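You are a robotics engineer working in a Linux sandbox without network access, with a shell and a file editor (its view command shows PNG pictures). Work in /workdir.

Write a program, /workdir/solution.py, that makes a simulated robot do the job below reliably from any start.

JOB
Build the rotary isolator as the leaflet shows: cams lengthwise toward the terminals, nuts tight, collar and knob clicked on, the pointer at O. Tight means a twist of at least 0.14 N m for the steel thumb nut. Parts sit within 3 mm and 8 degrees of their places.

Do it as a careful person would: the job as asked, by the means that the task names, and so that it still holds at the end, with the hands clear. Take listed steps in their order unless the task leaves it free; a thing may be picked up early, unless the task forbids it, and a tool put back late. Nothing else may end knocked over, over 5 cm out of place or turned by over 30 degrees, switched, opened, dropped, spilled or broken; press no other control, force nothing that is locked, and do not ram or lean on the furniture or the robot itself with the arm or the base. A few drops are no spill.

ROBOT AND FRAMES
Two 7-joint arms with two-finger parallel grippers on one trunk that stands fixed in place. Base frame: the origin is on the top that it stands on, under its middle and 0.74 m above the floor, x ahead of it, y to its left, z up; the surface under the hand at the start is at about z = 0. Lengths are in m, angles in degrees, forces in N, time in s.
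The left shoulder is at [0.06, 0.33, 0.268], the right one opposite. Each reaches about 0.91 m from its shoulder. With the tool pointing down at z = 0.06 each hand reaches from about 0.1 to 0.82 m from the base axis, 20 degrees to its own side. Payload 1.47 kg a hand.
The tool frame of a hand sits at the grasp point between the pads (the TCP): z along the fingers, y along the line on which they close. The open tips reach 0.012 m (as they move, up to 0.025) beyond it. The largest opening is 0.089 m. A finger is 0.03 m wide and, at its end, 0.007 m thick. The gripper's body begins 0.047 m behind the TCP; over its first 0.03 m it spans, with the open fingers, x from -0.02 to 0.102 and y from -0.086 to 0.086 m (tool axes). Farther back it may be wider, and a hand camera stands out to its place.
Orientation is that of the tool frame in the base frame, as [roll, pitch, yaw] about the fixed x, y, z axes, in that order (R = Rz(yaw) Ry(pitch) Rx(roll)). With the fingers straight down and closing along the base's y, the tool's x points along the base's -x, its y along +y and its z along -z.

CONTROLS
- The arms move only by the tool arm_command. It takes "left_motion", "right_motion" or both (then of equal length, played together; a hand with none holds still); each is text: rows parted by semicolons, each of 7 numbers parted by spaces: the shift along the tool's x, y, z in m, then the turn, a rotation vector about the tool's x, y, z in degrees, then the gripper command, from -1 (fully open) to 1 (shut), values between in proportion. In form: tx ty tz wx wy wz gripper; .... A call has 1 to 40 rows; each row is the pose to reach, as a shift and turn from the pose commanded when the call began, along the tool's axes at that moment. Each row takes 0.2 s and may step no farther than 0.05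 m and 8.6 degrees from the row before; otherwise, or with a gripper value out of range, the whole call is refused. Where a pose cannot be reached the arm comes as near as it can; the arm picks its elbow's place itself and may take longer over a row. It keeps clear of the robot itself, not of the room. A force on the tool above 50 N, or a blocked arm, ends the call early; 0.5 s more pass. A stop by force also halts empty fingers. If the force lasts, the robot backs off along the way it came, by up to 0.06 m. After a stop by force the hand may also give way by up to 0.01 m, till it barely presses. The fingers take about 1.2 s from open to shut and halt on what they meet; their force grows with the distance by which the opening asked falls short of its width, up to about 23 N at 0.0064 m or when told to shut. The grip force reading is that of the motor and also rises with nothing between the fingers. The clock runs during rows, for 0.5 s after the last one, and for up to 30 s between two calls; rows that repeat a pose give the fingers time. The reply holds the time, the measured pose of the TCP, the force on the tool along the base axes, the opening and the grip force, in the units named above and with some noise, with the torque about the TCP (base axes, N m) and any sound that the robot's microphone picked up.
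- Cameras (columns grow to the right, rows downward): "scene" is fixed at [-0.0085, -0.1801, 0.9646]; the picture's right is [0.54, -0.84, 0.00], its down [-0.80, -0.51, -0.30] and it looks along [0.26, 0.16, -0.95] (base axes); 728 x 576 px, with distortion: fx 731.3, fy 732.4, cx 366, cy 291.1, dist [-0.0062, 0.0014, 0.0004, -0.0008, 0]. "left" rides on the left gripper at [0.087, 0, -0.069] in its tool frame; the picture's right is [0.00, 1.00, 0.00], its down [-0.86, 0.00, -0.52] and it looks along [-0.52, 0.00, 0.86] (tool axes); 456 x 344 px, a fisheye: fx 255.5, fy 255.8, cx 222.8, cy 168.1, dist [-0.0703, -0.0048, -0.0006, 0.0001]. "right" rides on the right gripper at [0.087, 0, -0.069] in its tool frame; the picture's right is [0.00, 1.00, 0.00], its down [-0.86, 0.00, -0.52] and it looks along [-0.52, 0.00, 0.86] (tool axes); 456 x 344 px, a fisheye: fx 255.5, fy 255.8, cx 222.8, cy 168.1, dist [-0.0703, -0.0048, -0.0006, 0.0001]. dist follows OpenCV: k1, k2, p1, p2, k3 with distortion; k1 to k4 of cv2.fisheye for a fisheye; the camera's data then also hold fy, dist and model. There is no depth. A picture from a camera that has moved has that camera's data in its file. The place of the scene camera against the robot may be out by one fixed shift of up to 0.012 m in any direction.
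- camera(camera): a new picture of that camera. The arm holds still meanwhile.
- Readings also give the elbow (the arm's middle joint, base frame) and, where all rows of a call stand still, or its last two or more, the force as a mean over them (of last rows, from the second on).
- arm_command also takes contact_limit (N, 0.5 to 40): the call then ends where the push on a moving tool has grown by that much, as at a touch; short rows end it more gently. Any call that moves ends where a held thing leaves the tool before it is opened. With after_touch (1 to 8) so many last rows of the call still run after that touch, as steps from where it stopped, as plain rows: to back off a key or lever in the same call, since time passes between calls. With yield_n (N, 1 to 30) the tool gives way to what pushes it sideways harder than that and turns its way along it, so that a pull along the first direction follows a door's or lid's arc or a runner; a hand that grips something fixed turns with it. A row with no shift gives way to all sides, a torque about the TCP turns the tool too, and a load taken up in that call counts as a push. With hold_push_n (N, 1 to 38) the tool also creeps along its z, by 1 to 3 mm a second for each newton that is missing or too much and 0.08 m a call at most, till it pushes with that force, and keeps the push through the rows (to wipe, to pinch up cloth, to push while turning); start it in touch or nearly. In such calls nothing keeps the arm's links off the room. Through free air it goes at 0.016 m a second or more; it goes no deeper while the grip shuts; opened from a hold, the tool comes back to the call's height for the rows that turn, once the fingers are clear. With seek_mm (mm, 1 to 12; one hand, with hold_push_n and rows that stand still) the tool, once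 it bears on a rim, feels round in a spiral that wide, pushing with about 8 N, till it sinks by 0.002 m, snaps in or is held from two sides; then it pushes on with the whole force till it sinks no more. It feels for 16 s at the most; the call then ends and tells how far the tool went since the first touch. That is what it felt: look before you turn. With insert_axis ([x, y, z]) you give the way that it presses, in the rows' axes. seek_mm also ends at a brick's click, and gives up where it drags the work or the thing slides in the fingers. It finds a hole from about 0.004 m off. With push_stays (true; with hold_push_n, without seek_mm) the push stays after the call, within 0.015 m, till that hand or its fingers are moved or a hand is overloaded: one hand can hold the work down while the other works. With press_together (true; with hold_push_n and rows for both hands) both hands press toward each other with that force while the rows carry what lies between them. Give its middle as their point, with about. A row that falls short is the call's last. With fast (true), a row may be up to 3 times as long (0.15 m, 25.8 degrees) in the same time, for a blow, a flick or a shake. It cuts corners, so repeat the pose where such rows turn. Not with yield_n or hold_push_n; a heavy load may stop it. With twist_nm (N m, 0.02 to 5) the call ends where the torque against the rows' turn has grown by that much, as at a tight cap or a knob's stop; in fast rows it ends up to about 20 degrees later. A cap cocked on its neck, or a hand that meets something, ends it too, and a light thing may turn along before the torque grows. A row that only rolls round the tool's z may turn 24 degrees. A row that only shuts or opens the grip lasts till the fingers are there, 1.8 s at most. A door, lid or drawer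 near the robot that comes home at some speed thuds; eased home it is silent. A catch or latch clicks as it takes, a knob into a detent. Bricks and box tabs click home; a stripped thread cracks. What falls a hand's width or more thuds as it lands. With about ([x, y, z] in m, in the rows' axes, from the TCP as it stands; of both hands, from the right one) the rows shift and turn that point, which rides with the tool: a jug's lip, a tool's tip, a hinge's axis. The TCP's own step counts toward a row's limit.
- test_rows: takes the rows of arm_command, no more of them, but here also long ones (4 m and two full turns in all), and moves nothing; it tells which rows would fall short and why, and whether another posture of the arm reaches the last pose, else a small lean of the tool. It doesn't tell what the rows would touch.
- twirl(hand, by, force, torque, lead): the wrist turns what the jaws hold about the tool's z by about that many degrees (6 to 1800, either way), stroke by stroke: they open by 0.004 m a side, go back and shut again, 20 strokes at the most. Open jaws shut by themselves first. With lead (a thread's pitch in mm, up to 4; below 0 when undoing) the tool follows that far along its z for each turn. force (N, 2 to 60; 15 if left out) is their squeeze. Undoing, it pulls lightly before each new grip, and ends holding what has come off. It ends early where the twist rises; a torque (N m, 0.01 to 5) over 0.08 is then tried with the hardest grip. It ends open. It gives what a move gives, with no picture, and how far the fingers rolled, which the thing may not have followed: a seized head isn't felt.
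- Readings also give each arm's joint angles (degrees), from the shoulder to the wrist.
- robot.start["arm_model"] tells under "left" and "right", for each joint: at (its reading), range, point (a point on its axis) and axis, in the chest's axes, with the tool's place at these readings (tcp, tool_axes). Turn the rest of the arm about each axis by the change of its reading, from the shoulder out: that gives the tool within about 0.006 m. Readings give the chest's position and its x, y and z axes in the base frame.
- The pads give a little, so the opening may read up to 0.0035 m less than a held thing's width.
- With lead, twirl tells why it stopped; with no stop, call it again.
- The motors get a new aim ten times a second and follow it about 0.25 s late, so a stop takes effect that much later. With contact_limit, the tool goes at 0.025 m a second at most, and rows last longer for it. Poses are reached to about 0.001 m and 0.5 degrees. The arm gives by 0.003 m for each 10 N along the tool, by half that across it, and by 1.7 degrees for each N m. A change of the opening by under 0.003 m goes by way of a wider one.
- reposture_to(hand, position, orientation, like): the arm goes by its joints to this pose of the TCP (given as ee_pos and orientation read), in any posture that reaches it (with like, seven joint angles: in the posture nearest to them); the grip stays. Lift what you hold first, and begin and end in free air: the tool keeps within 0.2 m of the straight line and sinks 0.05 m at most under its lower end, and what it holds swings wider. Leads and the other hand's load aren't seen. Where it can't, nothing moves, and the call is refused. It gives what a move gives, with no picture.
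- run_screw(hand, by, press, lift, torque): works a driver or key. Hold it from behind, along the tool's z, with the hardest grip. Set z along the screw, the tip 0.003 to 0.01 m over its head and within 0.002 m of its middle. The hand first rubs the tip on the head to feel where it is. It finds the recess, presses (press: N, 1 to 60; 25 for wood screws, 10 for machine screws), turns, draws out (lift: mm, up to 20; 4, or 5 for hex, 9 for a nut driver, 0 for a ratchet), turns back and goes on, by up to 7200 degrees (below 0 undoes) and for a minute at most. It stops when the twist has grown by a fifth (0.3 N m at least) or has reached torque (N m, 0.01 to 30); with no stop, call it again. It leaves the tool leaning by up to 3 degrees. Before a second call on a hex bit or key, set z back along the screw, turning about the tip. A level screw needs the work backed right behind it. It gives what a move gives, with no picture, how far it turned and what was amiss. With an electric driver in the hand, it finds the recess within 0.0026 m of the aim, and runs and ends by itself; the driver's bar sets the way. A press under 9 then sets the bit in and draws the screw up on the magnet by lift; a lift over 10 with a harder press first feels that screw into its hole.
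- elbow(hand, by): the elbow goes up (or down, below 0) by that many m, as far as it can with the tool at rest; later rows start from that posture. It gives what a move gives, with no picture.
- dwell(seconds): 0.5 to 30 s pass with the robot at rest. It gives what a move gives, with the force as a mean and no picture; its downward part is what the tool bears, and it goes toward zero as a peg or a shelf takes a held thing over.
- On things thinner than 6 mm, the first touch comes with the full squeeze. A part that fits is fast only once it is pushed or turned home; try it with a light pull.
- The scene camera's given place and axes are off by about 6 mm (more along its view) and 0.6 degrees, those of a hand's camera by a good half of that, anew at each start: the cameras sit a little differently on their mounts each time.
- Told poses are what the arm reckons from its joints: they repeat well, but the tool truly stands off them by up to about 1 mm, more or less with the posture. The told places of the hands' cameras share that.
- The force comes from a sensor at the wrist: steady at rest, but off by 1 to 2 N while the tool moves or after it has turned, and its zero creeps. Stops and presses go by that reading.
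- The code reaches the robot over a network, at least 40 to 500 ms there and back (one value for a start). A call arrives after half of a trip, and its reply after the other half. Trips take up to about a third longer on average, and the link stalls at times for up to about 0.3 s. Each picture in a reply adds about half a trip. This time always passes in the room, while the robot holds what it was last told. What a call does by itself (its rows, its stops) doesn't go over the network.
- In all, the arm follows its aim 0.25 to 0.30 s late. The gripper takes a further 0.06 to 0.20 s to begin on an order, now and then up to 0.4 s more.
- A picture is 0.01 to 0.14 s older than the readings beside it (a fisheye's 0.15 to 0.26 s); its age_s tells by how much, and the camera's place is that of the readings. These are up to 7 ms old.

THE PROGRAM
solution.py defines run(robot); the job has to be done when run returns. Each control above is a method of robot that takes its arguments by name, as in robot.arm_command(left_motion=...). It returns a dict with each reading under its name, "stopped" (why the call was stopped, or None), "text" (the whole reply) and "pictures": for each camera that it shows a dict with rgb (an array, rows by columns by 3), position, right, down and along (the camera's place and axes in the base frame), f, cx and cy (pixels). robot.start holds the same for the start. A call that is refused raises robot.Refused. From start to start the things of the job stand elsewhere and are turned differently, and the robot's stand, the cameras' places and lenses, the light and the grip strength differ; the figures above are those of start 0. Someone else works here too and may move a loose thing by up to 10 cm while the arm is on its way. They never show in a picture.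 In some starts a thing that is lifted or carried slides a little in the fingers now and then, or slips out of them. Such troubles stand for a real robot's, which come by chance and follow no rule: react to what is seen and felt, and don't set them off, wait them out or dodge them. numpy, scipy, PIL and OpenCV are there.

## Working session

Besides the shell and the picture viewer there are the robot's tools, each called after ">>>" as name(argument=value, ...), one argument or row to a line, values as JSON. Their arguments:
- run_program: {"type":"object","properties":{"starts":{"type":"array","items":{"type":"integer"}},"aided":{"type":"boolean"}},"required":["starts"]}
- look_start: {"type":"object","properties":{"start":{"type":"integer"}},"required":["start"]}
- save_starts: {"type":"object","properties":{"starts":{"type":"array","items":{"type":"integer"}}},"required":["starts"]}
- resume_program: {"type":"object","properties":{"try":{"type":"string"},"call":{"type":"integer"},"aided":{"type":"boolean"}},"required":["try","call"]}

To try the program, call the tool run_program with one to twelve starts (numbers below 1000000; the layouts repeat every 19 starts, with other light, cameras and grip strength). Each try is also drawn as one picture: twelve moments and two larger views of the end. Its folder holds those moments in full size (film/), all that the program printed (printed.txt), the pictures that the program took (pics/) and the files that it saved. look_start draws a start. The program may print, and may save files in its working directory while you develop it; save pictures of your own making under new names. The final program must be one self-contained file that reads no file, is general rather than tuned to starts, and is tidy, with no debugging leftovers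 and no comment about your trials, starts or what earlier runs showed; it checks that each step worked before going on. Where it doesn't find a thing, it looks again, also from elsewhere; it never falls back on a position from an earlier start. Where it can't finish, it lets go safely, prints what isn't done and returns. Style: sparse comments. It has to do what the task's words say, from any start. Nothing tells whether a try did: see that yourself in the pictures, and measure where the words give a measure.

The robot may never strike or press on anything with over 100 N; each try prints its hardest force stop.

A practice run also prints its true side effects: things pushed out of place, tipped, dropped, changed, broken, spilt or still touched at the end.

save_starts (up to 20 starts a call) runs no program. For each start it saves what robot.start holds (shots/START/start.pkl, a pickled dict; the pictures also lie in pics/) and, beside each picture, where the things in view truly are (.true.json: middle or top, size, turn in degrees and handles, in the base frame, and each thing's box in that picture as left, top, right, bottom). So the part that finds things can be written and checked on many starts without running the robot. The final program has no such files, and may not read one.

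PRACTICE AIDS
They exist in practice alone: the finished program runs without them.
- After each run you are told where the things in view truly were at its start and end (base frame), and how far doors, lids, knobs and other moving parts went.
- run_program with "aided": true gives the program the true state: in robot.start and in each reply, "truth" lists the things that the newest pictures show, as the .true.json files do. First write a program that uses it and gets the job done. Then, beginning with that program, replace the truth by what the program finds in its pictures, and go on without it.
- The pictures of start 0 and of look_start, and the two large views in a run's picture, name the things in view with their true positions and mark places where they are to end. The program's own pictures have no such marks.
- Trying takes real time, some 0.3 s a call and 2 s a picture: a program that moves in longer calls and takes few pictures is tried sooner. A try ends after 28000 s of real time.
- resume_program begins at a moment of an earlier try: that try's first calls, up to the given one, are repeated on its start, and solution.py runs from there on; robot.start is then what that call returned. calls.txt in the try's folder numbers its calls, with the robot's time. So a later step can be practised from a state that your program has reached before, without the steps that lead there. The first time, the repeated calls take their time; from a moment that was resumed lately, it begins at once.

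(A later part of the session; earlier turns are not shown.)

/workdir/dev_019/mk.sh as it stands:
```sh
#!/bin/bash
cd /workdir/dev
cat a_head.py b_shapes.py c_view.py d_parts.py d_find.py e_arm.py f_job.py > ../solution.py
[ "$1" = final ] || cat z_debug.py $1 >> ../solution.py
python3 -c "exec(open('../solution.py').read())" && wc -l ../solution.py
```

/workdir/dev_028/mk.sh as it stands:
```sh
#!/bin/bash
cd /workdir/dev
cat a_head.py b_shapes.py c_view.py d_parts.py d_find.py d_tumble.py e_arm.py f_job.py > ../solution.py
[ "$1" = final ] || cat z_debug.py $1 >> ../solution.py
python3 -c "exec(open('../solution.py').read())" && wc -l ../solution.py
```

```bash
cd /workdir/dev; ls -la; wc -l *.py; cat mk.sh; cat f_job.py
```

```text
total 133780
drwxr-xr-x  2 agent agent      4096 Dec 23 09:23 .
drwxr-xr-x 10 agent agent      4096 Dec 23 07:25 ..
-rw-r--r--  1 agent agent      1450 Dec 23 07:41 a_head.py
-rw-r--r--  1 agent agent      4638 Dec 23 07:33 b_shapes.py
-rw-r--r--  1 agent agent      8033 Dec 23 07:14 c_view.py
-rw-r--r--  1 agent agent      1354 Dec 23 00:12 cam0.py
-rw-r--r--  1 agent agent 136671122 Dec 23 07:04 cases.pkl
-rw-r--r--  1 agent agent     11349 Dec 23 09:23 d_find.py
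-rw-r--r--  1 agent agent      3839 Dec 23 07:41 d_parts.py
-rw-r--r--  1 agent agent     10635 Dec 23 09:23 d_tumble.py
-rw-r--r--  1 agent agent      9623 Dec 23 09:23 e_arm.py
-rw-r--r--  1 agent agent      6507 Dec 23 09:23 e_stray.py
-rw-r--r--  1 agent agent       292 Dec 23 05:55 ed.py
-rw-r--r--  1 agent agent     30257 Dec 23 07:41 f_job.py
-rw-r--r--  1 agent agent      3236 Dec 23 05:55 h1.py
-rw-r--r--  1 agent agent       719 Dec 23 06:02 h2.py
-rw-r--r--  1 agent agent      4169 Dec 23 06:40 h3.py
-rw-r--r--  1 agent agent      1469 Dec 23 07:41 h4.py
-rw-r--r--  1 agent agent      1641 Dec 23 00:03 lib0.py
-rw-r--r--  1 agent agent      3537 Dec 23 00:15 lib1.py
-rw-r--r--  1 agent agent       293 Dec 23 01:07 m012.pkl
-rw-r--r--  1 agent agent       478 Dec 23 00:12 m1.py
-rw-r--r--  1 agent agent       669 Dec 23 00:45 m2.py
-rw-r--r--  1 agent agent      1051 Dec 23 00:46 m3.py
-rw-r--r--  1 agent agent       985 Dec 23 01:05 m4.py
-rw-r--r--  1 agent agent       867 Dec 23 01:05 m5.py
-rw-r--r--  1 agent agent      2738 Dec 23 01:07 m6.py
-rw-r--r--  1 agent agent      1409 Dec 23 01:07 m7.py
-rwxr-xr-x  1 agent agent       272 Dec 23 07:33 mk.sh
-rw-r--r--  1 agent agent      1188 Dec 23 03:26 mkresume.py
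-rw-r--r--  1 agent agent      1715 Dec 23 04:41 n1.py
-rw-r--r--  1 agent agent      1687 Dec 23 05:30 n2.py
-rw-r--r--  1 agent agent      1502 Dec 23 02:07 r1.py
-rw-r--r--  1 agent agent      1108 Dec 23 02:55 r2.py
-rw-r--r--  1 agent agent       773 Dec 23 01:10 t1.py
-rw-r--r--  1 agent agent       934 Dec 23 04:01 t10.py
-rw-r--r--  1 agent agent       422 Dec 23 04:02 t11.py
-rw-r--r--  1 agent agent       774 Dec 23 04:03 t12.py
-rw-r--r--  1 agent agent       847 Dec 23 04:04 t13.py
-rw-r--r--  1 agent agent       605 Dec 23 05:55 t14.py
-rw-r--r--  1 agent agent       711 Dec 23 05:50 t15.py
-rw-r--r--  1 agent agent      1200 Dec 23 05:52 t16.py
-rw-r--r--  1 agent agent       305 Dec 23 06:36 t17.py
-rw-r--r--  1 agent agent       722 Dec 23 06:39 t18.py
-rw-r--r--  1 agent agent       997 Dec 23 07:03 t19.py
-rw-r--r--  1 agent agent      1076 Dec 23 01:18 t2.py
-rw-r--r--  1 agent agent      2459 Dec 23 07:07 t20.py
-rw-r--r--  1 agent agent       549 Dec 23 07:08 t21.py
-rw-r--r--  1 agent agent       421 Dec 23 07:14 t22.py
-rw-r--r--  1 agent agent      1834 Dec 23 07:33 t23.py
-rw-r--r--  1 agent agent       367 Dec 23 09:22 t24.py
-rw-r--r--  1 agent agent      1899 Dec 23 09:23 t25.py
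-rw-r--r--  1 agent agent       549 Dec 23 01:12 t3.py
-rw-r--r--  1 agent agent       950 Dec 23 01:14 t4.py
-rw-r--r--  1 agent agent       926 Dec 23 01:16 t5.py
-rw-r--r--  1 agent agent      1960 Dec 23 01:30 t6.py
-rw-r--r--  1 agent agent      1138 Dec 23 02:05 t7.py
-rw-r--r--  1 agent agent      1064 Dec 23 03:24 t8.py
-rw-r--r--  1 agent agent       915 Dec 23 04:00 t9.py
-rw-r--r--  1 agent agent      1551 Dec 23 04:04 util.py
-rw-r--r--  1 agent agent      7868 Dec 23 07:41 z_debug.py
    57 a_head.py
    90 b_shapes.py
   156 c_view.py
    24 cam0.py
   214 d_find.py
    69 d_parts.py
   181 d_tumble.py
   218 e_arm.py
   104 e_stray.py
     4 ed.py
   643 f_job.py
    58 h1.py
    14 h2.py
    64 h3.py
    32 h4.py
    26 lib0.py
    59 lib1.py
     7 m1.py
    10 m2.py
    19 m3.py
    19 m4.py
    12 m5.py
    35 m6.py
    28 m7.py
    17 mkresume.py
    28 n1.py
    26 n2.py
    33 r1.py
    22 r2.py
    15 t1.py
    19 t10.py
     9 t11.py
    14 t12.py
    13 t13.py
    10 t14.py
    14 t15.py
    24 t16.py
     9 t17.py
    13 t18.py
    22 t19.py
    22 t2.py
    42 t20.py
    10 t21.py
     6 t22.py
    26 t23.py
     8 t24.py
    31 t25.py
     9 t3.py
    19 t4.py
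    12 t5.py
    31 t6.py
    18 t7.py
    20 t8.py
    13 t9.py
    24 util.py
   104 z_debug.py
  2826 total
#!/bin/bash
cd /workdir/dev
cat a_head.py b_shapes.py c_view.py d_parts.py d_find.py d_tumble.py e_arm.py e_stray.py f_job.py > ../solution.py
[ "$1" = final ] || cat z_debug.py $1 >> ../solution.py
python3 -c "exec(open('../solution.py').read())" && wc -l ../solution.py
# ---------------------------------------------------------------- the job

class Again(Trouble):
    """The part has to be taken afresh."""


class Slipped(Again):
    """The part has left the hand."""


class Hold:
    """Where a part sits in the hand, and how far it has slid toward the tips since it was taken."""

    def __init__(self, arm, kind, shape, pose):
        self.arm, self.kind, self.shape = arm, kind, shape
        self.offset, self.spin = (pose[:3] - arm.at) @ arm.axes, arm.axes.T @ turn(*pose[3:])
        self.facing, self.lean, self.gap = bearing(self.spin[1]) + 90, lean_of(self.spin.T), arm.gap
        self.slide, self.first_sight = 0.0, None

    def pose(self):
        return pose_of(self.arm.at + self.arm.axes @ self.offset - self.slide * UP, self.arm.axes @ self.spin)

    def points(self, axes):
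        """The part's walls, from the TCP of a tool with these axes."""
        return (self.shape.skin @ self.spin.T + self.offset) @ axes.T - self.slide * UP

    def travel_z(self):
        leans = (self.arm.here[4], np.clip(self.lean, *LEANS))
        return max(TRAVEL_Z, *(0.112 - self.points(tool_axes(0, lean))[:, 2].min() for lean in leans))

    def resting(self, spot, heading):
        """The station that sets the part on the mat, as upright as the hand can lean."""
        lean = np.clip(self.lean, *LEANS)
        axes = tool_axes(heading, lean)
        points = self.points(axes)
        z = max(-points[:, 2].min(), 2.5 * MM + pad_drop(lean) - finger_reach(self.gap) * axes[2, 2])
        return station(spot - points.mean(axis=0), heading, z, lean)

    def station(self, pose):
        heading = pose[3] + self.facing
        point = pose[:3] + self.slide * UP - tool_axes(heading, self.lean) @ self.offset
        return station(point, heading, lean=self.lean)

    def memorise(self):
        """Notes how the camera sees the part while it is still where it was gripped."""
        expected = self.pose()
        pose = fit(self.shape, [self.arm.look()], expected, (1 * MM, 1 * MM, 1 * MM, 2, 2, 2), (2.5, 1.5))[0]
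        self.first_sight = (pose[:3] - expected[:3]) @ self.arm.axes, pose[3:] - expected[3:]

    def watch(self, others=()):
        """Measures the slide anew, and tells whether the part still sits level and firm."""
        if not self.first_sight:
            return True
        view, (shift, twist) = self.arm.look(), self.first_sight
        expected = self.pose() + [*(self.arm.axes @ shift), *twist]
        fits = [fit(self.shape, [view], expected - [0, 0, by * MM, 0, 0, 0], (0, 0, 2 * MM, 0, 0, 0), (2.5, 1.5), others)
                for by in (0, 2.5, 5, 7.5, 10, 12.5, -2.5)]
        pose = max(fits, key=lambda found: found[1] - 8 * abs(found[0][2] - expected[2])
                   + (0.3 * mark_strength(view, KNOB, found[0]) if self.shape is KNOB else 0))[0]
        tilted, score = fit(self.shape, [view], pose, (0.5 * MM, 0.5 * MM, 1 * MM, 2, 4, 4), (2.5, 1.5), others)
        if score > 0.4 and abs(expected[2] - pose[2]) > 1.2 * MM:
            self.slide += expected[2] - pose[2]
        return score > 0.35 and np.abs(tilted - pose)[4:].max() < 5


class Grasp:
    def __init__(self, arm, kind, grip, flip, lean):
        self.arm, self.kind, self.grip, self.flip, self.lean = arm, kind, grip, flip, lean
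        self.width = grip[3] * MM
        self.opening = self.width + 15 * MM
        self.fetch = lean > 0 or grip != kind.grips[0]

    def station(self, pose):
        heading = pose[3] + self.grip[2] + self.flip
        corner = 15 * MM * np.sin(np.radians(self.lean))
        tips = max(self.kind.tips, max(self.kind.tips - 3 * MM, 2 * MM) + corner)
        middle = placed(np.array([self.grip[0] * MM, self.grip[1] * MM, tips]), pose)
        return station(middle - finger_reach(self.width) * tool_axes(heading, self.lean)[:, 2], heading, lean=self.lean)


# Per step: the part, its seat along the studs' line and its height there, and the height where it first meets a post.
STEPS = [("spindle", 0, 8, 20), ("cam", 0, 20, 92), ("brown wafer", 0, 20, 78), ("cam", 0, 34, 92),
         ("black wafer", 0, 34, 78), ("cam", 0, 48, 92), ("grey wafer", 0, 48, 78), ("top plate", 0, 62, 78),
         ("bush", 0, 62, 92), ("nut", STUD_SPAN, 70, 78), ("nut", -STUD_SPAN, 70, 78),
         ("collar", 0, 70, 92), ("knob", 0, 81.3, 92)]

# Offsets to try when a part lands on a rim, in mm along and across the pads.
PROBES = [(0, 0), (1.2, 0), (-1.2, 0), (0, 1.2), (0, -1.2), (1.4, 1.4), (-1.4, 1.4), (-1.4, -1.4), (1.4, -1.4),
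          (2.7, 0), (-2.7, 0)]

THREAD_START, THREAD_PITCH = 75.8 * MM, 1 * MM
SNUG, TIGHT, HARDEST = 0.12, 0.15, 0.24  # N m

# Places for the left hand to look from, as (x, y, z, heading, lean); mirrored for the right.
LOOKOUTS = [(0.30, 0.38, 0.22, 0, 0), (0.22, 0.16, 0.22, 0, 0), (0.19, 0.10, 0.21, -125, 10),
            (0.42, 0.30, 0.22, -160, 10), (0.36, 0.06, 0.22, 180, 10)]
MORE_LOOKOUTS = [(0.44, 0.14, 0.20, 180, 5), (0.21, 0.0, 0.24, -90, 5), (0.40, 0.44, 0.20, -120, 5),
                 (0.24, 0.46, 0.20, -60, 5), (0.33, 0.25, 0.24, -90, 5), (0.13, 0.10, 0.20, -30, 5),
                 (0.22, 0.06, 0.22, -160, 10)]


class Job:
    def __init__(self, robot):
        self.robot = robot
        self.arms = [Arm(robot, "right"), Arm(robot, "left")]
        self.bench = Bench()
        self.wanted = [name for name, *_ in STEPS]
        self.base = {}
        self.hold = None
        self.astray = None

    def use(self, arm):
        for other in self.arms:
            if other is not arm or abs(arm.joints[2]) > 75 and not self.hold:
                other.park()
        return arm

    def kinds(self):
        return [KINDS[name] for name in dict.fromkeys(self.wanted)]

    # ---- looking

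    def view_from(self, arm, lookout):
        x, y, z, heading, lean = lookout
        stop = station((x, arm.side * y, z), arm.side * heading, lean=lean)
        if not self.use(arm).reaches([stop], FULL_GAP):
            return None
        arm.go(stop, opening=FULL_GAP, within=10 * MM)
        return arm.look()

    def scan(self, view, kinds):
        if view:
            self.bench.scan(view, view.eye - 0.06 * view.tool_axes[:, 0], 0.28, kinds)

    def lookouts(self, near):
        places = [(arm, lookout) for lookout in LOOKOUTS + MORE_LOOKOUTS for arm in self.arms]
        return sorted(places, key=lambda p: distance(near, (p[1][0], p[0].side * p[1][1])) + 0.1 * (p[0].side * near[1] < 0))

    def find(self, kind):
        places = self.lookouts(self.bench.last_place[kind])
        while places and not self.bench.best(kind):
            self.scan(self.view_from(*places.pop(0)), self.kinds() + [kind] * (kind.name == "base"))
        return self.bench.best(kind)

    def calibrate(self, arm, rough):
        """Finds the base as this arm reckons it, and how its camera sits, from views all round it."""
        views = []
        for heading, back in ((180, 0.025), (90, 0.05), (0, 0), (-90, 0)):
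            stop = station(rough[:3] - back * unit(180), -arm.side * heading, 0.13)
            if self.use(arm).reaches([stop], FULL_GAP):
                arm.go(stop, opening=FULL_GAP)
                views.append(arm.look())
        if len(views) < 3:
            raise Trouble("the base is out of reach")
        pose, score = fit_with_mount(BASE, views, rough, arm.mount)
        if score < 0.5:
            raise Trouble("the base was not seen clearly")
        return max((pose, pose + [0, 0, 0, 180, 0, 0]), key=lambda p: self.lettering(views, p))

    @staticmethod
    def lettering(views, pose):
        """How much print shows where the base has its FRONT label."""
        line = placed(np.c_[np.linspace(-10, 10, 41), np.full(41, -35.5), np.full(41, 3.5)] * MM, pose)
        return np.mean([np.abs(np.diff(np.log(view.sample(view.project(line))[:, 1].clip(0) + 8))).mean()
                        for view in views if view.shows(line).all() and not BASE.hides(line, pose, view.eye).any()]
                       or [0])

    def survey(self):
        for arm in self.arms:
            arm.park()
        for arm in self.arms[::-1]:
            views = [view for view in [self.view_from(arm, lookout) for lookout in LOOKOUTS] if view]
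            if not self.base:
                self.scan(views[-1], [KINDS["base"]])
                if not self.find(KINDS["base"]):
                    raise Trouble("the base was not found")
                rough = self.bench.best(KINDS["base"]).pose
            rough = self.base[arm] = self.calibrate(arm, rough)
            self.bench.loose = [thing for thing in self.bench.loose if thing.kind.name != "base"]
            self.bench.fixed = [(BASE, rough)]
            for view in views:
                view.remount(arm.mount)
                self.scan(view, self.kinds())

    # ---- picking up and putting down

    def plan(self, thing, refused):
        obstacles = self.bench.obstacles(but=thing)
        obstacles = obstacles[np.linalg.norm(obstacles[:, :2] - thing.pose[:2], axis=1) < 0.17]
        step = 90 if thing.kind.name == "spindle" else 180 if thing.shape.period or thing.shape.marks else 15
        options = []
        for arm, grip, flip, lean in product(self.arms, thing.kind.grips, range(0, 360, step), (0, 6, 12, 18)):
            grasp = Grasp(arm, thing.kind, grip, flip, lean)
            stop = grasp.station(thing.pose)
            if arm.strain(stop) == np.inf or grasp.fetch and thing.kind.name == "spindle":
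                continue
            spare = room(stop, grasp.opening, obstacles)
            cost = (arm.strain(stop) + 5 * grasp.fetch + 0.1 * lean + 300 * max(0, 0.012 - spare) + 10 * (spare < 2 * MM)
                    + 8 * sum(a is arm and np.allclose(s, stop, atol=0.01) for a, s in refused))
            options.append((cost, grasp, stop))
        for _, grasp, stop in sorted(options, key=lambda option: option[0])[:60]:
            nearer = stop - [*(6 * MM * unit(grasp.arm.outward(stop))), 0, 0]
            if self.use(grasp.arm).reaches([raised(stop, TRAVEL_Z), stop, nearer], grasp.opening):
                return grasp
        raise Trouble("the %s is out of reach" % thing.kind.name)

    def confirm(self, thing, view):
        """Finds a thing again from above, as it may have been moved; None unless it lies as it did."""
        self.bench.loose.remove(thing)
        self.bench.scan(view, thing.pose, 0.17, self.kinds())
        if not any(thing.overlaps(other) for other in self.bench.loose):
< truncated lines 337-438 >
...op, stop[2] + 0.025)]
                if room(stop, hold.gap + 14 * MM, around) > 6 * MM and arm.reaches(path + [stop], hold.gap):
                    return self.set_on_mat(path, stop, spot)
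        raise Trouble("there is no room to put the %s down" % hold.kind.name)

    def set_on_mat(self, path, stop, spot):
        hold, arm = self.hold, self.hold.arm
        self.carry(*path, within=8 * MM)
        arm.feel(raised(stop, stop[2] - 1.5 * MM), 3, 2 * MM)
        self.check_grip()
        pose = self.bench.last_place[hold.kind] = hold.pose() * [1, 1, 0, 1, 0, 0]
        if hold.first_sight:
            self.bench.loose.append(Thing(hold.kind, pose, 2.5))
        else:
            self.astray = spot
        self.release(arm, 14 * MM)

    def stand(self):
        return next((pose for shape, pose in self.bench.fixed if shape is STAND), np.zeros(6))

    def refill_stand(self):
        self.bench.loose.append(Thing(KINDS["spindle"], self.stand(), 2.5))
        self.bench.fixed = [entry for entry in self.bench.fixed if entry[0] is not STAND]

    def put_back_spindle(self):
        hold, stand = self.hold, self.stand()
        seat = stand + [0, 0, SPINDLE_FOOT, 90 * round(wrap(hold.pose()[3] - stand[3]) / 90), 0, 0]
        stop = hold.station(seat)
        self.carry(raised(stop, hold.travel_z()), raised(stop, stop[2] + STAND.height), within=0.7 * MM)
        self.work_down(seat)
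        self.refill_stand()
        self.release(hold.arm, 8 * MM)

    def let_go(self):
        """Puts away whatever is in the hand."""
        if self.hold:
            self.lift()
            self.put_back_spindle() if self.hold.shape is SPINDLE and abs(self.hold.lean) < 5 else self.put_down()

    def doubt(self, thing):
        """Takes a thing that cannot be gripped to be not what it seemed."""
        self.bench.loose = [other for other in self.bench.loose if other.kind is not thing.kind or not thing.overlaps(other)]
        self.bench.vacate(thing.shape, thing.pose)
        self.bench.fixed += [(STAND, thing.pose)] * (thing.shape is SPINDLE_IN_STAND)
        self.astray = thing.pose[:3]

    def pick(self, kind):
        refused = []
        for _ in range(16):
            if self.astray is not None:
                self.retrieve(kind)
            if self.hold:
                return self.lift()
            thing = self.find(kind)
            if not thing:
                self.astray = self.bench.last_place[kind][:3]
                continue
            grasp = self.plan(thing, refused)
            attempt = (grasp.arm, grasp.station(thing.pose))
            try:
                held = self.grab(thing, grasp)
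            except Halted:
                held = False
            if held and grasp.fetch:
                self.let_go()
            elif not held:
                refused.append(attempt)
                grasp.arm.rise()
                if len(refused) % 5 == 0:
                    self.doubt(thing)
        raise Trouble("the %s could not be picked up" % kind.name)

    # ---- getting back a part that has fallen

    def circle(self, spot, lowest, margin):
        """Views of a spot from three sides, each from as low as leaves the hand a margin."""
        arm = min(self.arms, key=lambda arm: 0.05 * arm.parked - arm.side * spot[1])
        obstacles = self.bench.obstacles()
        for twist in (0, 110, -110):
            for share, back in ((1, 0.025), (1, -0.03), (0.6, -0.04), (0.3, -0.09)):
                heading = arm.outward(spot) + share * twist
                stop = station(spot - back * unit(heading), heading, lowest)
                while stop[2] < HIGH_Z and room(stop, FULL_GAP, obstacles) < margin:
                    stop[2] += 0.01
                path = [raised(stop, HIGH_Z), stop]
                if room(stop, FULL_GAP, obstacles) > 5 * MM and self.use(arm).reaches(path, FULL_GAP):
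                    arm.go(*path, opening=FULL_GAP, within=10 * MM)
                    view = arm.look()
                    arm.rise(HIGH_Z)
                    yield view
                    break

    def leads(self, kind, near):
        """Places where a lost part may lie, each with how far round it to search."""
        seen = []

        def news(views):
            for view in filter(None, views):
                self.scan(view, [])
                for spot in Clues(view, kind, self.bench).spots(kind.solid, near)[:3]:
                    if all(distance(spot, other) > 15 * MM for other in seen):
                        seen.append(spot)
                        yield spot, 15 * MM + 0.5 * kind.solid.radius

        yield from news(self.circle(near, HIGH_Z, 0))
        yield near, 45 * MM
        yield self.base[self.arms[0]][:3], 75 * MM
        yield from news(self.view_from(*place) for place in self.lookouts(near))
        yield from ((pose[:3], shape.radius + 10 * MM) for shape, pose in self.bench.known()[::-1] if pose[2] == 0)

    def inspect(self, kind, spot, spread):
        radius = kind.solid.radius
        views = list(self.circle(spot, 0.04 + max(1.6 * radius, spread), radius + 8 * MM))
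        return Stray(kind, views, self.bench, spot, spread) if len(views) > 1 else None

    def search(self, kind):
        found = []
        for spot, spread in self.leads(kind, self.astray):
            stray = self.inspect(kind, spot, spread)
            if stray and stray.score > 0.12 and (spread > 40 * MM or distance(stray.middle, spot) > 20 * MM):
                stray = self.inspect(kind, stray.middle, 10 * MM)
            found += [stray] * bool(stray and stray.score > 0.2)
            if found and found[-1].score > 0.3:
                break
        if not found:
            raise Trouble("the %s was not found" % kind.name)
        return max(found, key=lambda stray: stray.score)

    def plan_for_stray(self, stray, refused):
        self.bench.bare |= np.linalg.norm(self.bench.cells - stray.middle * [1, 1, 0], axis=2) < stray.kind.solid.radius
        options = [(grip.cost + arm.strain(grip.stop) + 8 * sum(arm is a and is_like(grip.stop, s) for a, s in refused),
                    arm, grip) for grip, arm in product(stray.grips(self.bench.obstacles()), self.arms)]
        beyond = []
        for cost, arm, grip in sorted(options, key=lambda option: option[0]):
            if cost == np.inf or len(beyond) > 60:
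                break
            if not any(arm is a and is_like(grip.stop, s) for a, s in beyond):
                if self.use(arm).reaches(overhead(grip.stop, HIGH_Z) + [grip.stop], grip.opening):
                    return arm, grip
                beyond.append((arm, grip.stop))
        raise Trouble("the %s lies where it cannot be gripped" % stray.kind.name)

    def seize(self, stray, arm, grip):
        """One attempt to lift a tumbled part; tells whether the hand has it."""
        stop = grip.stop
        arm.go(*overhead(stop, HIGH_Z), raised(stop, stop[2] + stray.top - stray.middle[2] + 0.03), opening=grip.opening)
        arm.feel(stop, 5)
        if arm.at[2] < stop[2] + 4 * MM:
            arm.grip(0)
            if 3.5 * MM < arm.gap < grip.width + 7 * MM:
                middle = stray.middle + arm.axes[:, 1] * ((arm.at - stray.middle) @ arm.axes[:, 1])
                pose = pose_of(middle - grip.spin[:, 2] * grip.shape.height / 2, grip.spin)
                self.hold, self.astray = Hold(arm, stray.kind, grip.shape, pose), None
                stuck = arm.feel(raised(arm.here, max(0.1, stop[2] + 0.04)), 12, 5 * MM)
                self.check_grip()
                if not stuck:
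                    return True
                self.hold, self.astray = None, stray.middle
            arm.grip(grip.opening)
        arm.rise(HIGH_Z)
        return False

    def retrieve(self, kind):
        """Stands a fallen part upright on bare mat, in as many grips as it takes; the spindle stays in the hand."""
        refused = []
        for _ in range(10):
            stray = self.search(kind)
            self.astray, thing = stray.middle, stray.at_rest()
            if thing:
                self.bench.loose = [other for other in self.bench.loose if other.kind is not kind or not thing.overlaps(other)]
                self.bench.loose.append(thing)
                self.bench.last_place[kind], self.astray = thing.pose, None
                return
            arm, grip = self.plan_for_stray(stray, refused)
            refused.append((arm, grip.stop))
            if self.seize(stray, arm, grip):
                if grip.shape is SPINDLE:
                    return
                self.let_go()
        raise Trouble("the %s could not be set upright" % kind.name)

    # ---- fitting

    def seat_for(self, across, height):
        """The part's pose on the base, the way round that suits the wrist."""
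        hold, base = self.hold, self.base[self.hold.arm]
        point = placed(np.array([across, 0, height]) * MM, base)
        if hold.shape.marks:
            yaws = [base[3]]
        elif hold.shape is SPINDLE:
            yaws = [base[3] + by - hold.facing for by in (90, 270)]
        elif hold.shape.period:
            yaws = [base[3], base[3] + 180]
        else:
            yaws = [base[3] + by - hold.facing for by in (0, 180)]
        yaw = min(yaws, key=lambda y: abs(hold.arm.wrist(hold.station(np.array([*point, y])))))
        return np.array([*point, yaw, 0, 0])

    def work_down(self, seat, slack=2.5 * MM, force=8):
        """Lowers the part to a pose; where it lands on a rim, it is lifted and tried a little to one side."""
        hold, arm = self.hold, self.hold.arm
        centre, probe, level, probes = seat, seat, np.inf, []
        arm.snapped = False
        arm.feel(hold.station(seat), min(force, 6), 2 * MM)
        while True:
            self.check_grip()
            if arm.snapped or hold.pose()[2] < seat[2] + slack:
                return
            if arm.at[2] < level - 2 * MM:
                centre, level, probes = probe, arm.at[2], list(PROBES)
                hold.watch(self.bench.fixed)
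                continue
            if not probes:
                raise Again("the %s did not go on" % hold.kind.name)
            probe = centre + [*(turn(arm.heading) @ [*probes.pop(0), 0] * MM), 0, 0, 0]
            arm.play([raised(stop, arm.at[2] + 2.5 * MM) for stop in (arm.here, hold.station(probe))])
            arm.feel(hold.station(probe), force, 1 * MM)

    def click(self, seat):
        arm = self.hold.arm
        self.work_down(seat, force=12)
        for force in (6, 14, 20):
            arm.feel(raised(arm.here, arm.at[2] - 15 * MM), force, 1 * MM)
            if arm.snapped:
                return
        raise Again("the %s did not click on" % self.hold.kind.name)

    def screw(self, seat):
        """Starts a nut on its stud and runs it down till it is tight."""
        hold, arm = self.hold, self.hold.arm
        self.work_down(seat + [0, 0, THREAD_START - 1.5 * MM - seat[2], 0, 0, 0], slack=2.7 * MM, force=4)
        self.hold = None
        axis, height = arm.aim.copy(), THREAD_START

        def regrip(wind):
            axis[:] = *seat[:2], max(height, seat[2]) + 3.5 * MM + finger_reach(hold.gap)
            arm.grip(hold.gap + 7 * MM)
            arm.roll(wind, axis)
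            arm.grip(0)

        for _ in range(15):
            rolled, snug = arm.roll(-120, axis - THREAD_PITCH * 2 / 3 * UP, twist_nm=SNUG)
            height -= THREAD_PITCH * rolled / 360
            if snug and height < seat[2] + 1.5 * MM:
                for _ in range(3):
                    regrip(40)
                    arm.roll(-30, axis, step=4, twist_nm=HARDEST)
                regrip(40)
                if arm.meets_twist(TIGHT):
                    return
            regrip(120)
            if arm.gap < hold.gap - 4 * MM:
                self.lose(hold)
        arm.grip(hold.gap + 7 * MM)
        raise Trouble("a nut did not come tight")

    def insert(self, seat, entry):
        hold, arm = self.hold, self.hold.arm
        self.carry(*overhead(hold.station(seat), hold.travel_z()))
        if not hold.watch():
            hold.first_sight = None
            raise Again("the %s turned in the fingers" % hold.kind.name)
        stop = hold.station(seat)
        self.carry(raised(stop, stop[2] + entry - seat[2] + 5 * MM), within=0.7 * MM)
        if hold.shape is NUT:
            self.screw(seat)
        elif hold.shape.marks:
            self.click(seat)
        else:
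            # Any lower, and the fingers' links would come down on the studs.
            short = 0.031 + finger_reach(hold.gap) - stop[2] if hold.shape is CAM else 0
            self.work_down(seat + [0, 0, max(0.5 * MM, short), 0, 0, 0])
        self.release(arm, 6 * MM)

    def is_seated(self, arm, shape, seat):
        for twist in (0, 60, -60):
            if twist:
                stop = station(seat, arm.outward(seat) + twist, TRAVEL_Z + 0.015)
                arm.go(stop, opening=FULL_GAP)
            pose, score = fit(shape, [arm.look()], seat, (1 * MM, 1 * MM, 3 * MM, 3, 0, 0), others=self.bench.fixed)
            if score > (0.42 if shape is KNOB else 0.5) and np.linalg.norm(pose[:3] - seat[:3]) < 3 * MM:
                return True
        return False

    def try_fitting(self, kind, across, height, entry):
        self.let_go()
        self.pick(kind)
        arm, shape, seat = self.hold.arm, self.hold.shape, self.seat_for(across, height)
        fastens = shape is NUT or shape.marks
        try:
            self.insert(seat, entry * MM)
        except Slipped:
            # A plain part may have fallen right into its place.
            if fastens or self.astray is None or distance(self.astray, seat) > 8 * MM:
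                raise
        if not self.is_seated(arm, shape, seat):
            self.astray = seat[:3]
            raise (Trouble if fastens else Again)("the %s is not seen in its place" % kind.name)
        self.astray = None
        self.bench.fixed.append((shape, seat))

    def fit_part(self, name, *place):
        for _ in range(10):
            try:
                return self.try_fitting(KINDS[name], *place)
            except (Again, Halted) as setback:
                print("Trying again: %s." % setback)
        raise Trouble("the %s could not be fitted" % name)

    def build(self):
        self.survey()
        for step in STEPS[-len(self.wanted):]:
            self.fit_part(*step)
            self.wanted.pop(0)

    def clear_hands(self):
        for action in (self.let_go, *(arm.rise for arm in self.arms), *(arm.park for arm in self.arms)):
            try:
                action()
            except (Trouble, self.robot.Refused) as trouble:
                print("While clearing the hands: %s." % trouble)


def run(robot):
    job = Job(robot)
    try:
        job.build()
        print("The isolator is built.")
    except (Trouble, robot.Refused) as trouble:
        print("Stopped: %s. Not done: %s." % (trouble, ", ".join(job.wanted)))
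    job.clear_hands()
```

```bash
cd /workdir/dev; sed -n 195,315p f_job.py
```

```text
            if arm.strain(stop) == np.inf or grasp.fetch and thing.kind.name == "spindle":
                continue
            spare = room(stop, grasp.opening, obstacles)
            cost = (arm.strain(stop) + 5 * grasp.fetch + 0.1 * lean + 300 * max(0, 0.012 - spare) + 10 * (spare < 2 * MM)
                    + 8 * sum(a is arm and np.allclose(s, stop, atol=0.01) for a, s in refused))
            options.append((cost, grasp, stop))
        for _, grasp, stop in sorted(options, key=lambda option: option[0])[:60]:
            nearer = stop - [*(6 * MM * unit(grasp.arm.outward(stop))), 0, 0]
            if self.use(grasp.arm).reaches([raised(stop, TRAVEL_Z), stop, nearer], grasp.opening):
                return grasp
        raise Trouble("the %s is out of reach" % thing.kind.name)

    def confirm(self, thing, view):
        """Finds a thing again from above, as it may have been moved; None unless it lies as it did."""
        self.bench.loose.remove(thing)
        self.bench.scan(view, thing.pose, 0.17, self.kinds())
        if not any(thing.overlaps(other) for other in self.bench.loose):
            pose, score = fit(thing.shape, [view], thing.pose, FLAT)
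            if score > 0.6:
                self.bench.loose.append(Thing(thing.kind, pose, thing.quality))
        period = 360 if thing.shape.marks else thing.shape.period
        for new in self.bench.loose:
            turned = wrap(new.pose[3] - thing.pose[3], period) if period else 0
            if new.kind is thing.kind and distance(new.pose, thing.pose) < 15 * MM and abs(turned) < 12:
                new.pose[3] = thing.pose[3] + turned
                return new
        return None

    def grab(self, thing, grasp):
        """One attempt to take a part from where it lies; tells whether the hand has it."""
        arm = grasp.arm
        arm.go(raised(grasp.station(thing.pose), TRAVEL_Z), opening=FULL_GAP)
        above = arm.look()
        thing = self.confirm(thing, above)
        if thing is None or not arm.reaches([grasp.station(thing.pose)], grasp.opening):
            return False
        arm.go(raised(grasp.station(thing.pose), thing.shape.height + 0.034), opening=max(grasp.opening, 0.06))
        close = arm.look()
        pose, score = fit(thing.shape, [close], thing.pose, FLAT)
        if score < 0.4 or distance(pose, thing.pose) > 4 * MM:
            self.bench.loose.remove(thing)
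            return False
        pose = fit(thing.shape, [above, close], pose, (2 * MM, 2 * MM, 0.5 * MM, 3, 0, 0), (2, 1.5))[0]
        pose[2] = 0
        stop = grasp.station(pose)
        arm.go(raised(stop, thing.shape.height + 0.029), opening=grasp.opening)
        if arm.feel(stop, 5, 4 * MM) or np.linalg.norm(arm.at - stop[:3]) > 2.5 * MM:
            return False
        arm.grip(0)
        if abs(arm.gap - grasp.width) > (5 if grasp.fetch else 2.5) * MM:
            arm.grip(grasp.opening)
            return False
        self.take(grasp, thing, pose)
        return True

    def take(self, grasp, thing, pose):
        """Notes a gripped part, which the jaws have centred and squared."""
        arm, shape = grasp.arm, thing.shape
        self.bench.loose.remove(thing)
        self.bench.vacate(shape, pose)
        if shape is SPINDLE_IN_STAND:
            self.bench.fixed.append((STAND, pose.copy()))
            shape, pose[2] = SPINDLE, SPINDLE_FOOT
        pose[:3] += arm.axes[:, 1] * ((arm.at - grasp.station(pose)[:3]) @ arm.axes[:, 1])
        if shape is not CAM:
            pose[3] = arm.heading - grasp.grip[2] - grasp.flip
        self.hold = Hold(arm, thing.kind, shape, pose)
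        self.hold.memorise()

    def check_grip(self):
        hold, arm = self.hold, self.hold.arm
        if arm.gap < hold.gap - 4 * MM:
            arm.grip(0)
            if arm.gap < 10 * MM:
                self.lose(hold)
            hold.gap, hold.first_sight = arm.gap, None
            raise Again("the %s shifted in the fingers" % hold.kind.name)

    def lose(self, hold):
        self.hold, self.astray = None, hold.pose()[:3]
        if hold.shape is SPINDLE and distance(self.astray, self.stand()) < 6 * MM:
            self.astray = None
            self.refill_stand()
        hold.arm.grip(hold.gap + 7 * MM)
        hold.arm.rise(HIGH_Z)
        raise Slipped("the %s slipped out of the fingers" % hold.kind.name)

    def carry(self, *path, within=3 * MM):
        try:
            self.hold.arm.go(*path, within=within)
        except Halted:
            self.hold.arm.grip(0)
            self.check_grip()
            raise
        self.check_grip()

    def lift(self):
        """Raises the part to where it passes over everything, with the hand not leaning back."""
        arm, z = self.hold.arm, self.hold.travel_z()
        self.carry(*overhead(arm.here, max(z, arm.at[2]))[::-1])

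    def release(self, arm, slack):
        arm.grip(arm.gap + slack)
        self.hold = None
        arm.rise(max(TRAVEL_Z, arm.at[2] + 0.03))

    def put_down(self):
        """Sets the part in the hand on bare mat where it is easy to take again."""
        hold, arm = self.hold, self.hold.arm
        obstacles = self.bench.obstacles()
        spots = np.array([(x, arm.side * y, 0) for x in np.arange(0.14, 0.45, 0.015) for y in np.arange(-0.05, 0.45, 0.015)])
        spots = spots[[distance(s, arm.shoulder) > 0.245 and np.hypot(*s[:2]) > 0.17 for s in spots]]
        free = cKDTree(obstacles[:, :2]).query(spots[:, :2])[0] - hold.shape.radius
        merit = np.minimum(free, 0.045) - 0.03 * np.linalg.norm(spots[:, :2] - arm.at[:2], axis=1)
        twists = (0, 45, -45, 90, -90) if hold.lean > -25 else (75, -75, 50, -50, 100, -100)
        for spot in spots[np.argsort(-merit)[:40]]:
            around = columns(obstacles, spot)
            for stop in (hold.resting(spot, arm.outward(spot) + twist) for twist in twists):
                path = overhead(stop, hold.travel_z()) + [raised(stop, stop[2] + 0.025)]
                if room(stop, hold.gap + 14 * MM, around) > 6 * MM and arm.reaches(path + [stop], hold.gap):
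                    return self.set_on_mat(path, stop, spot)
```

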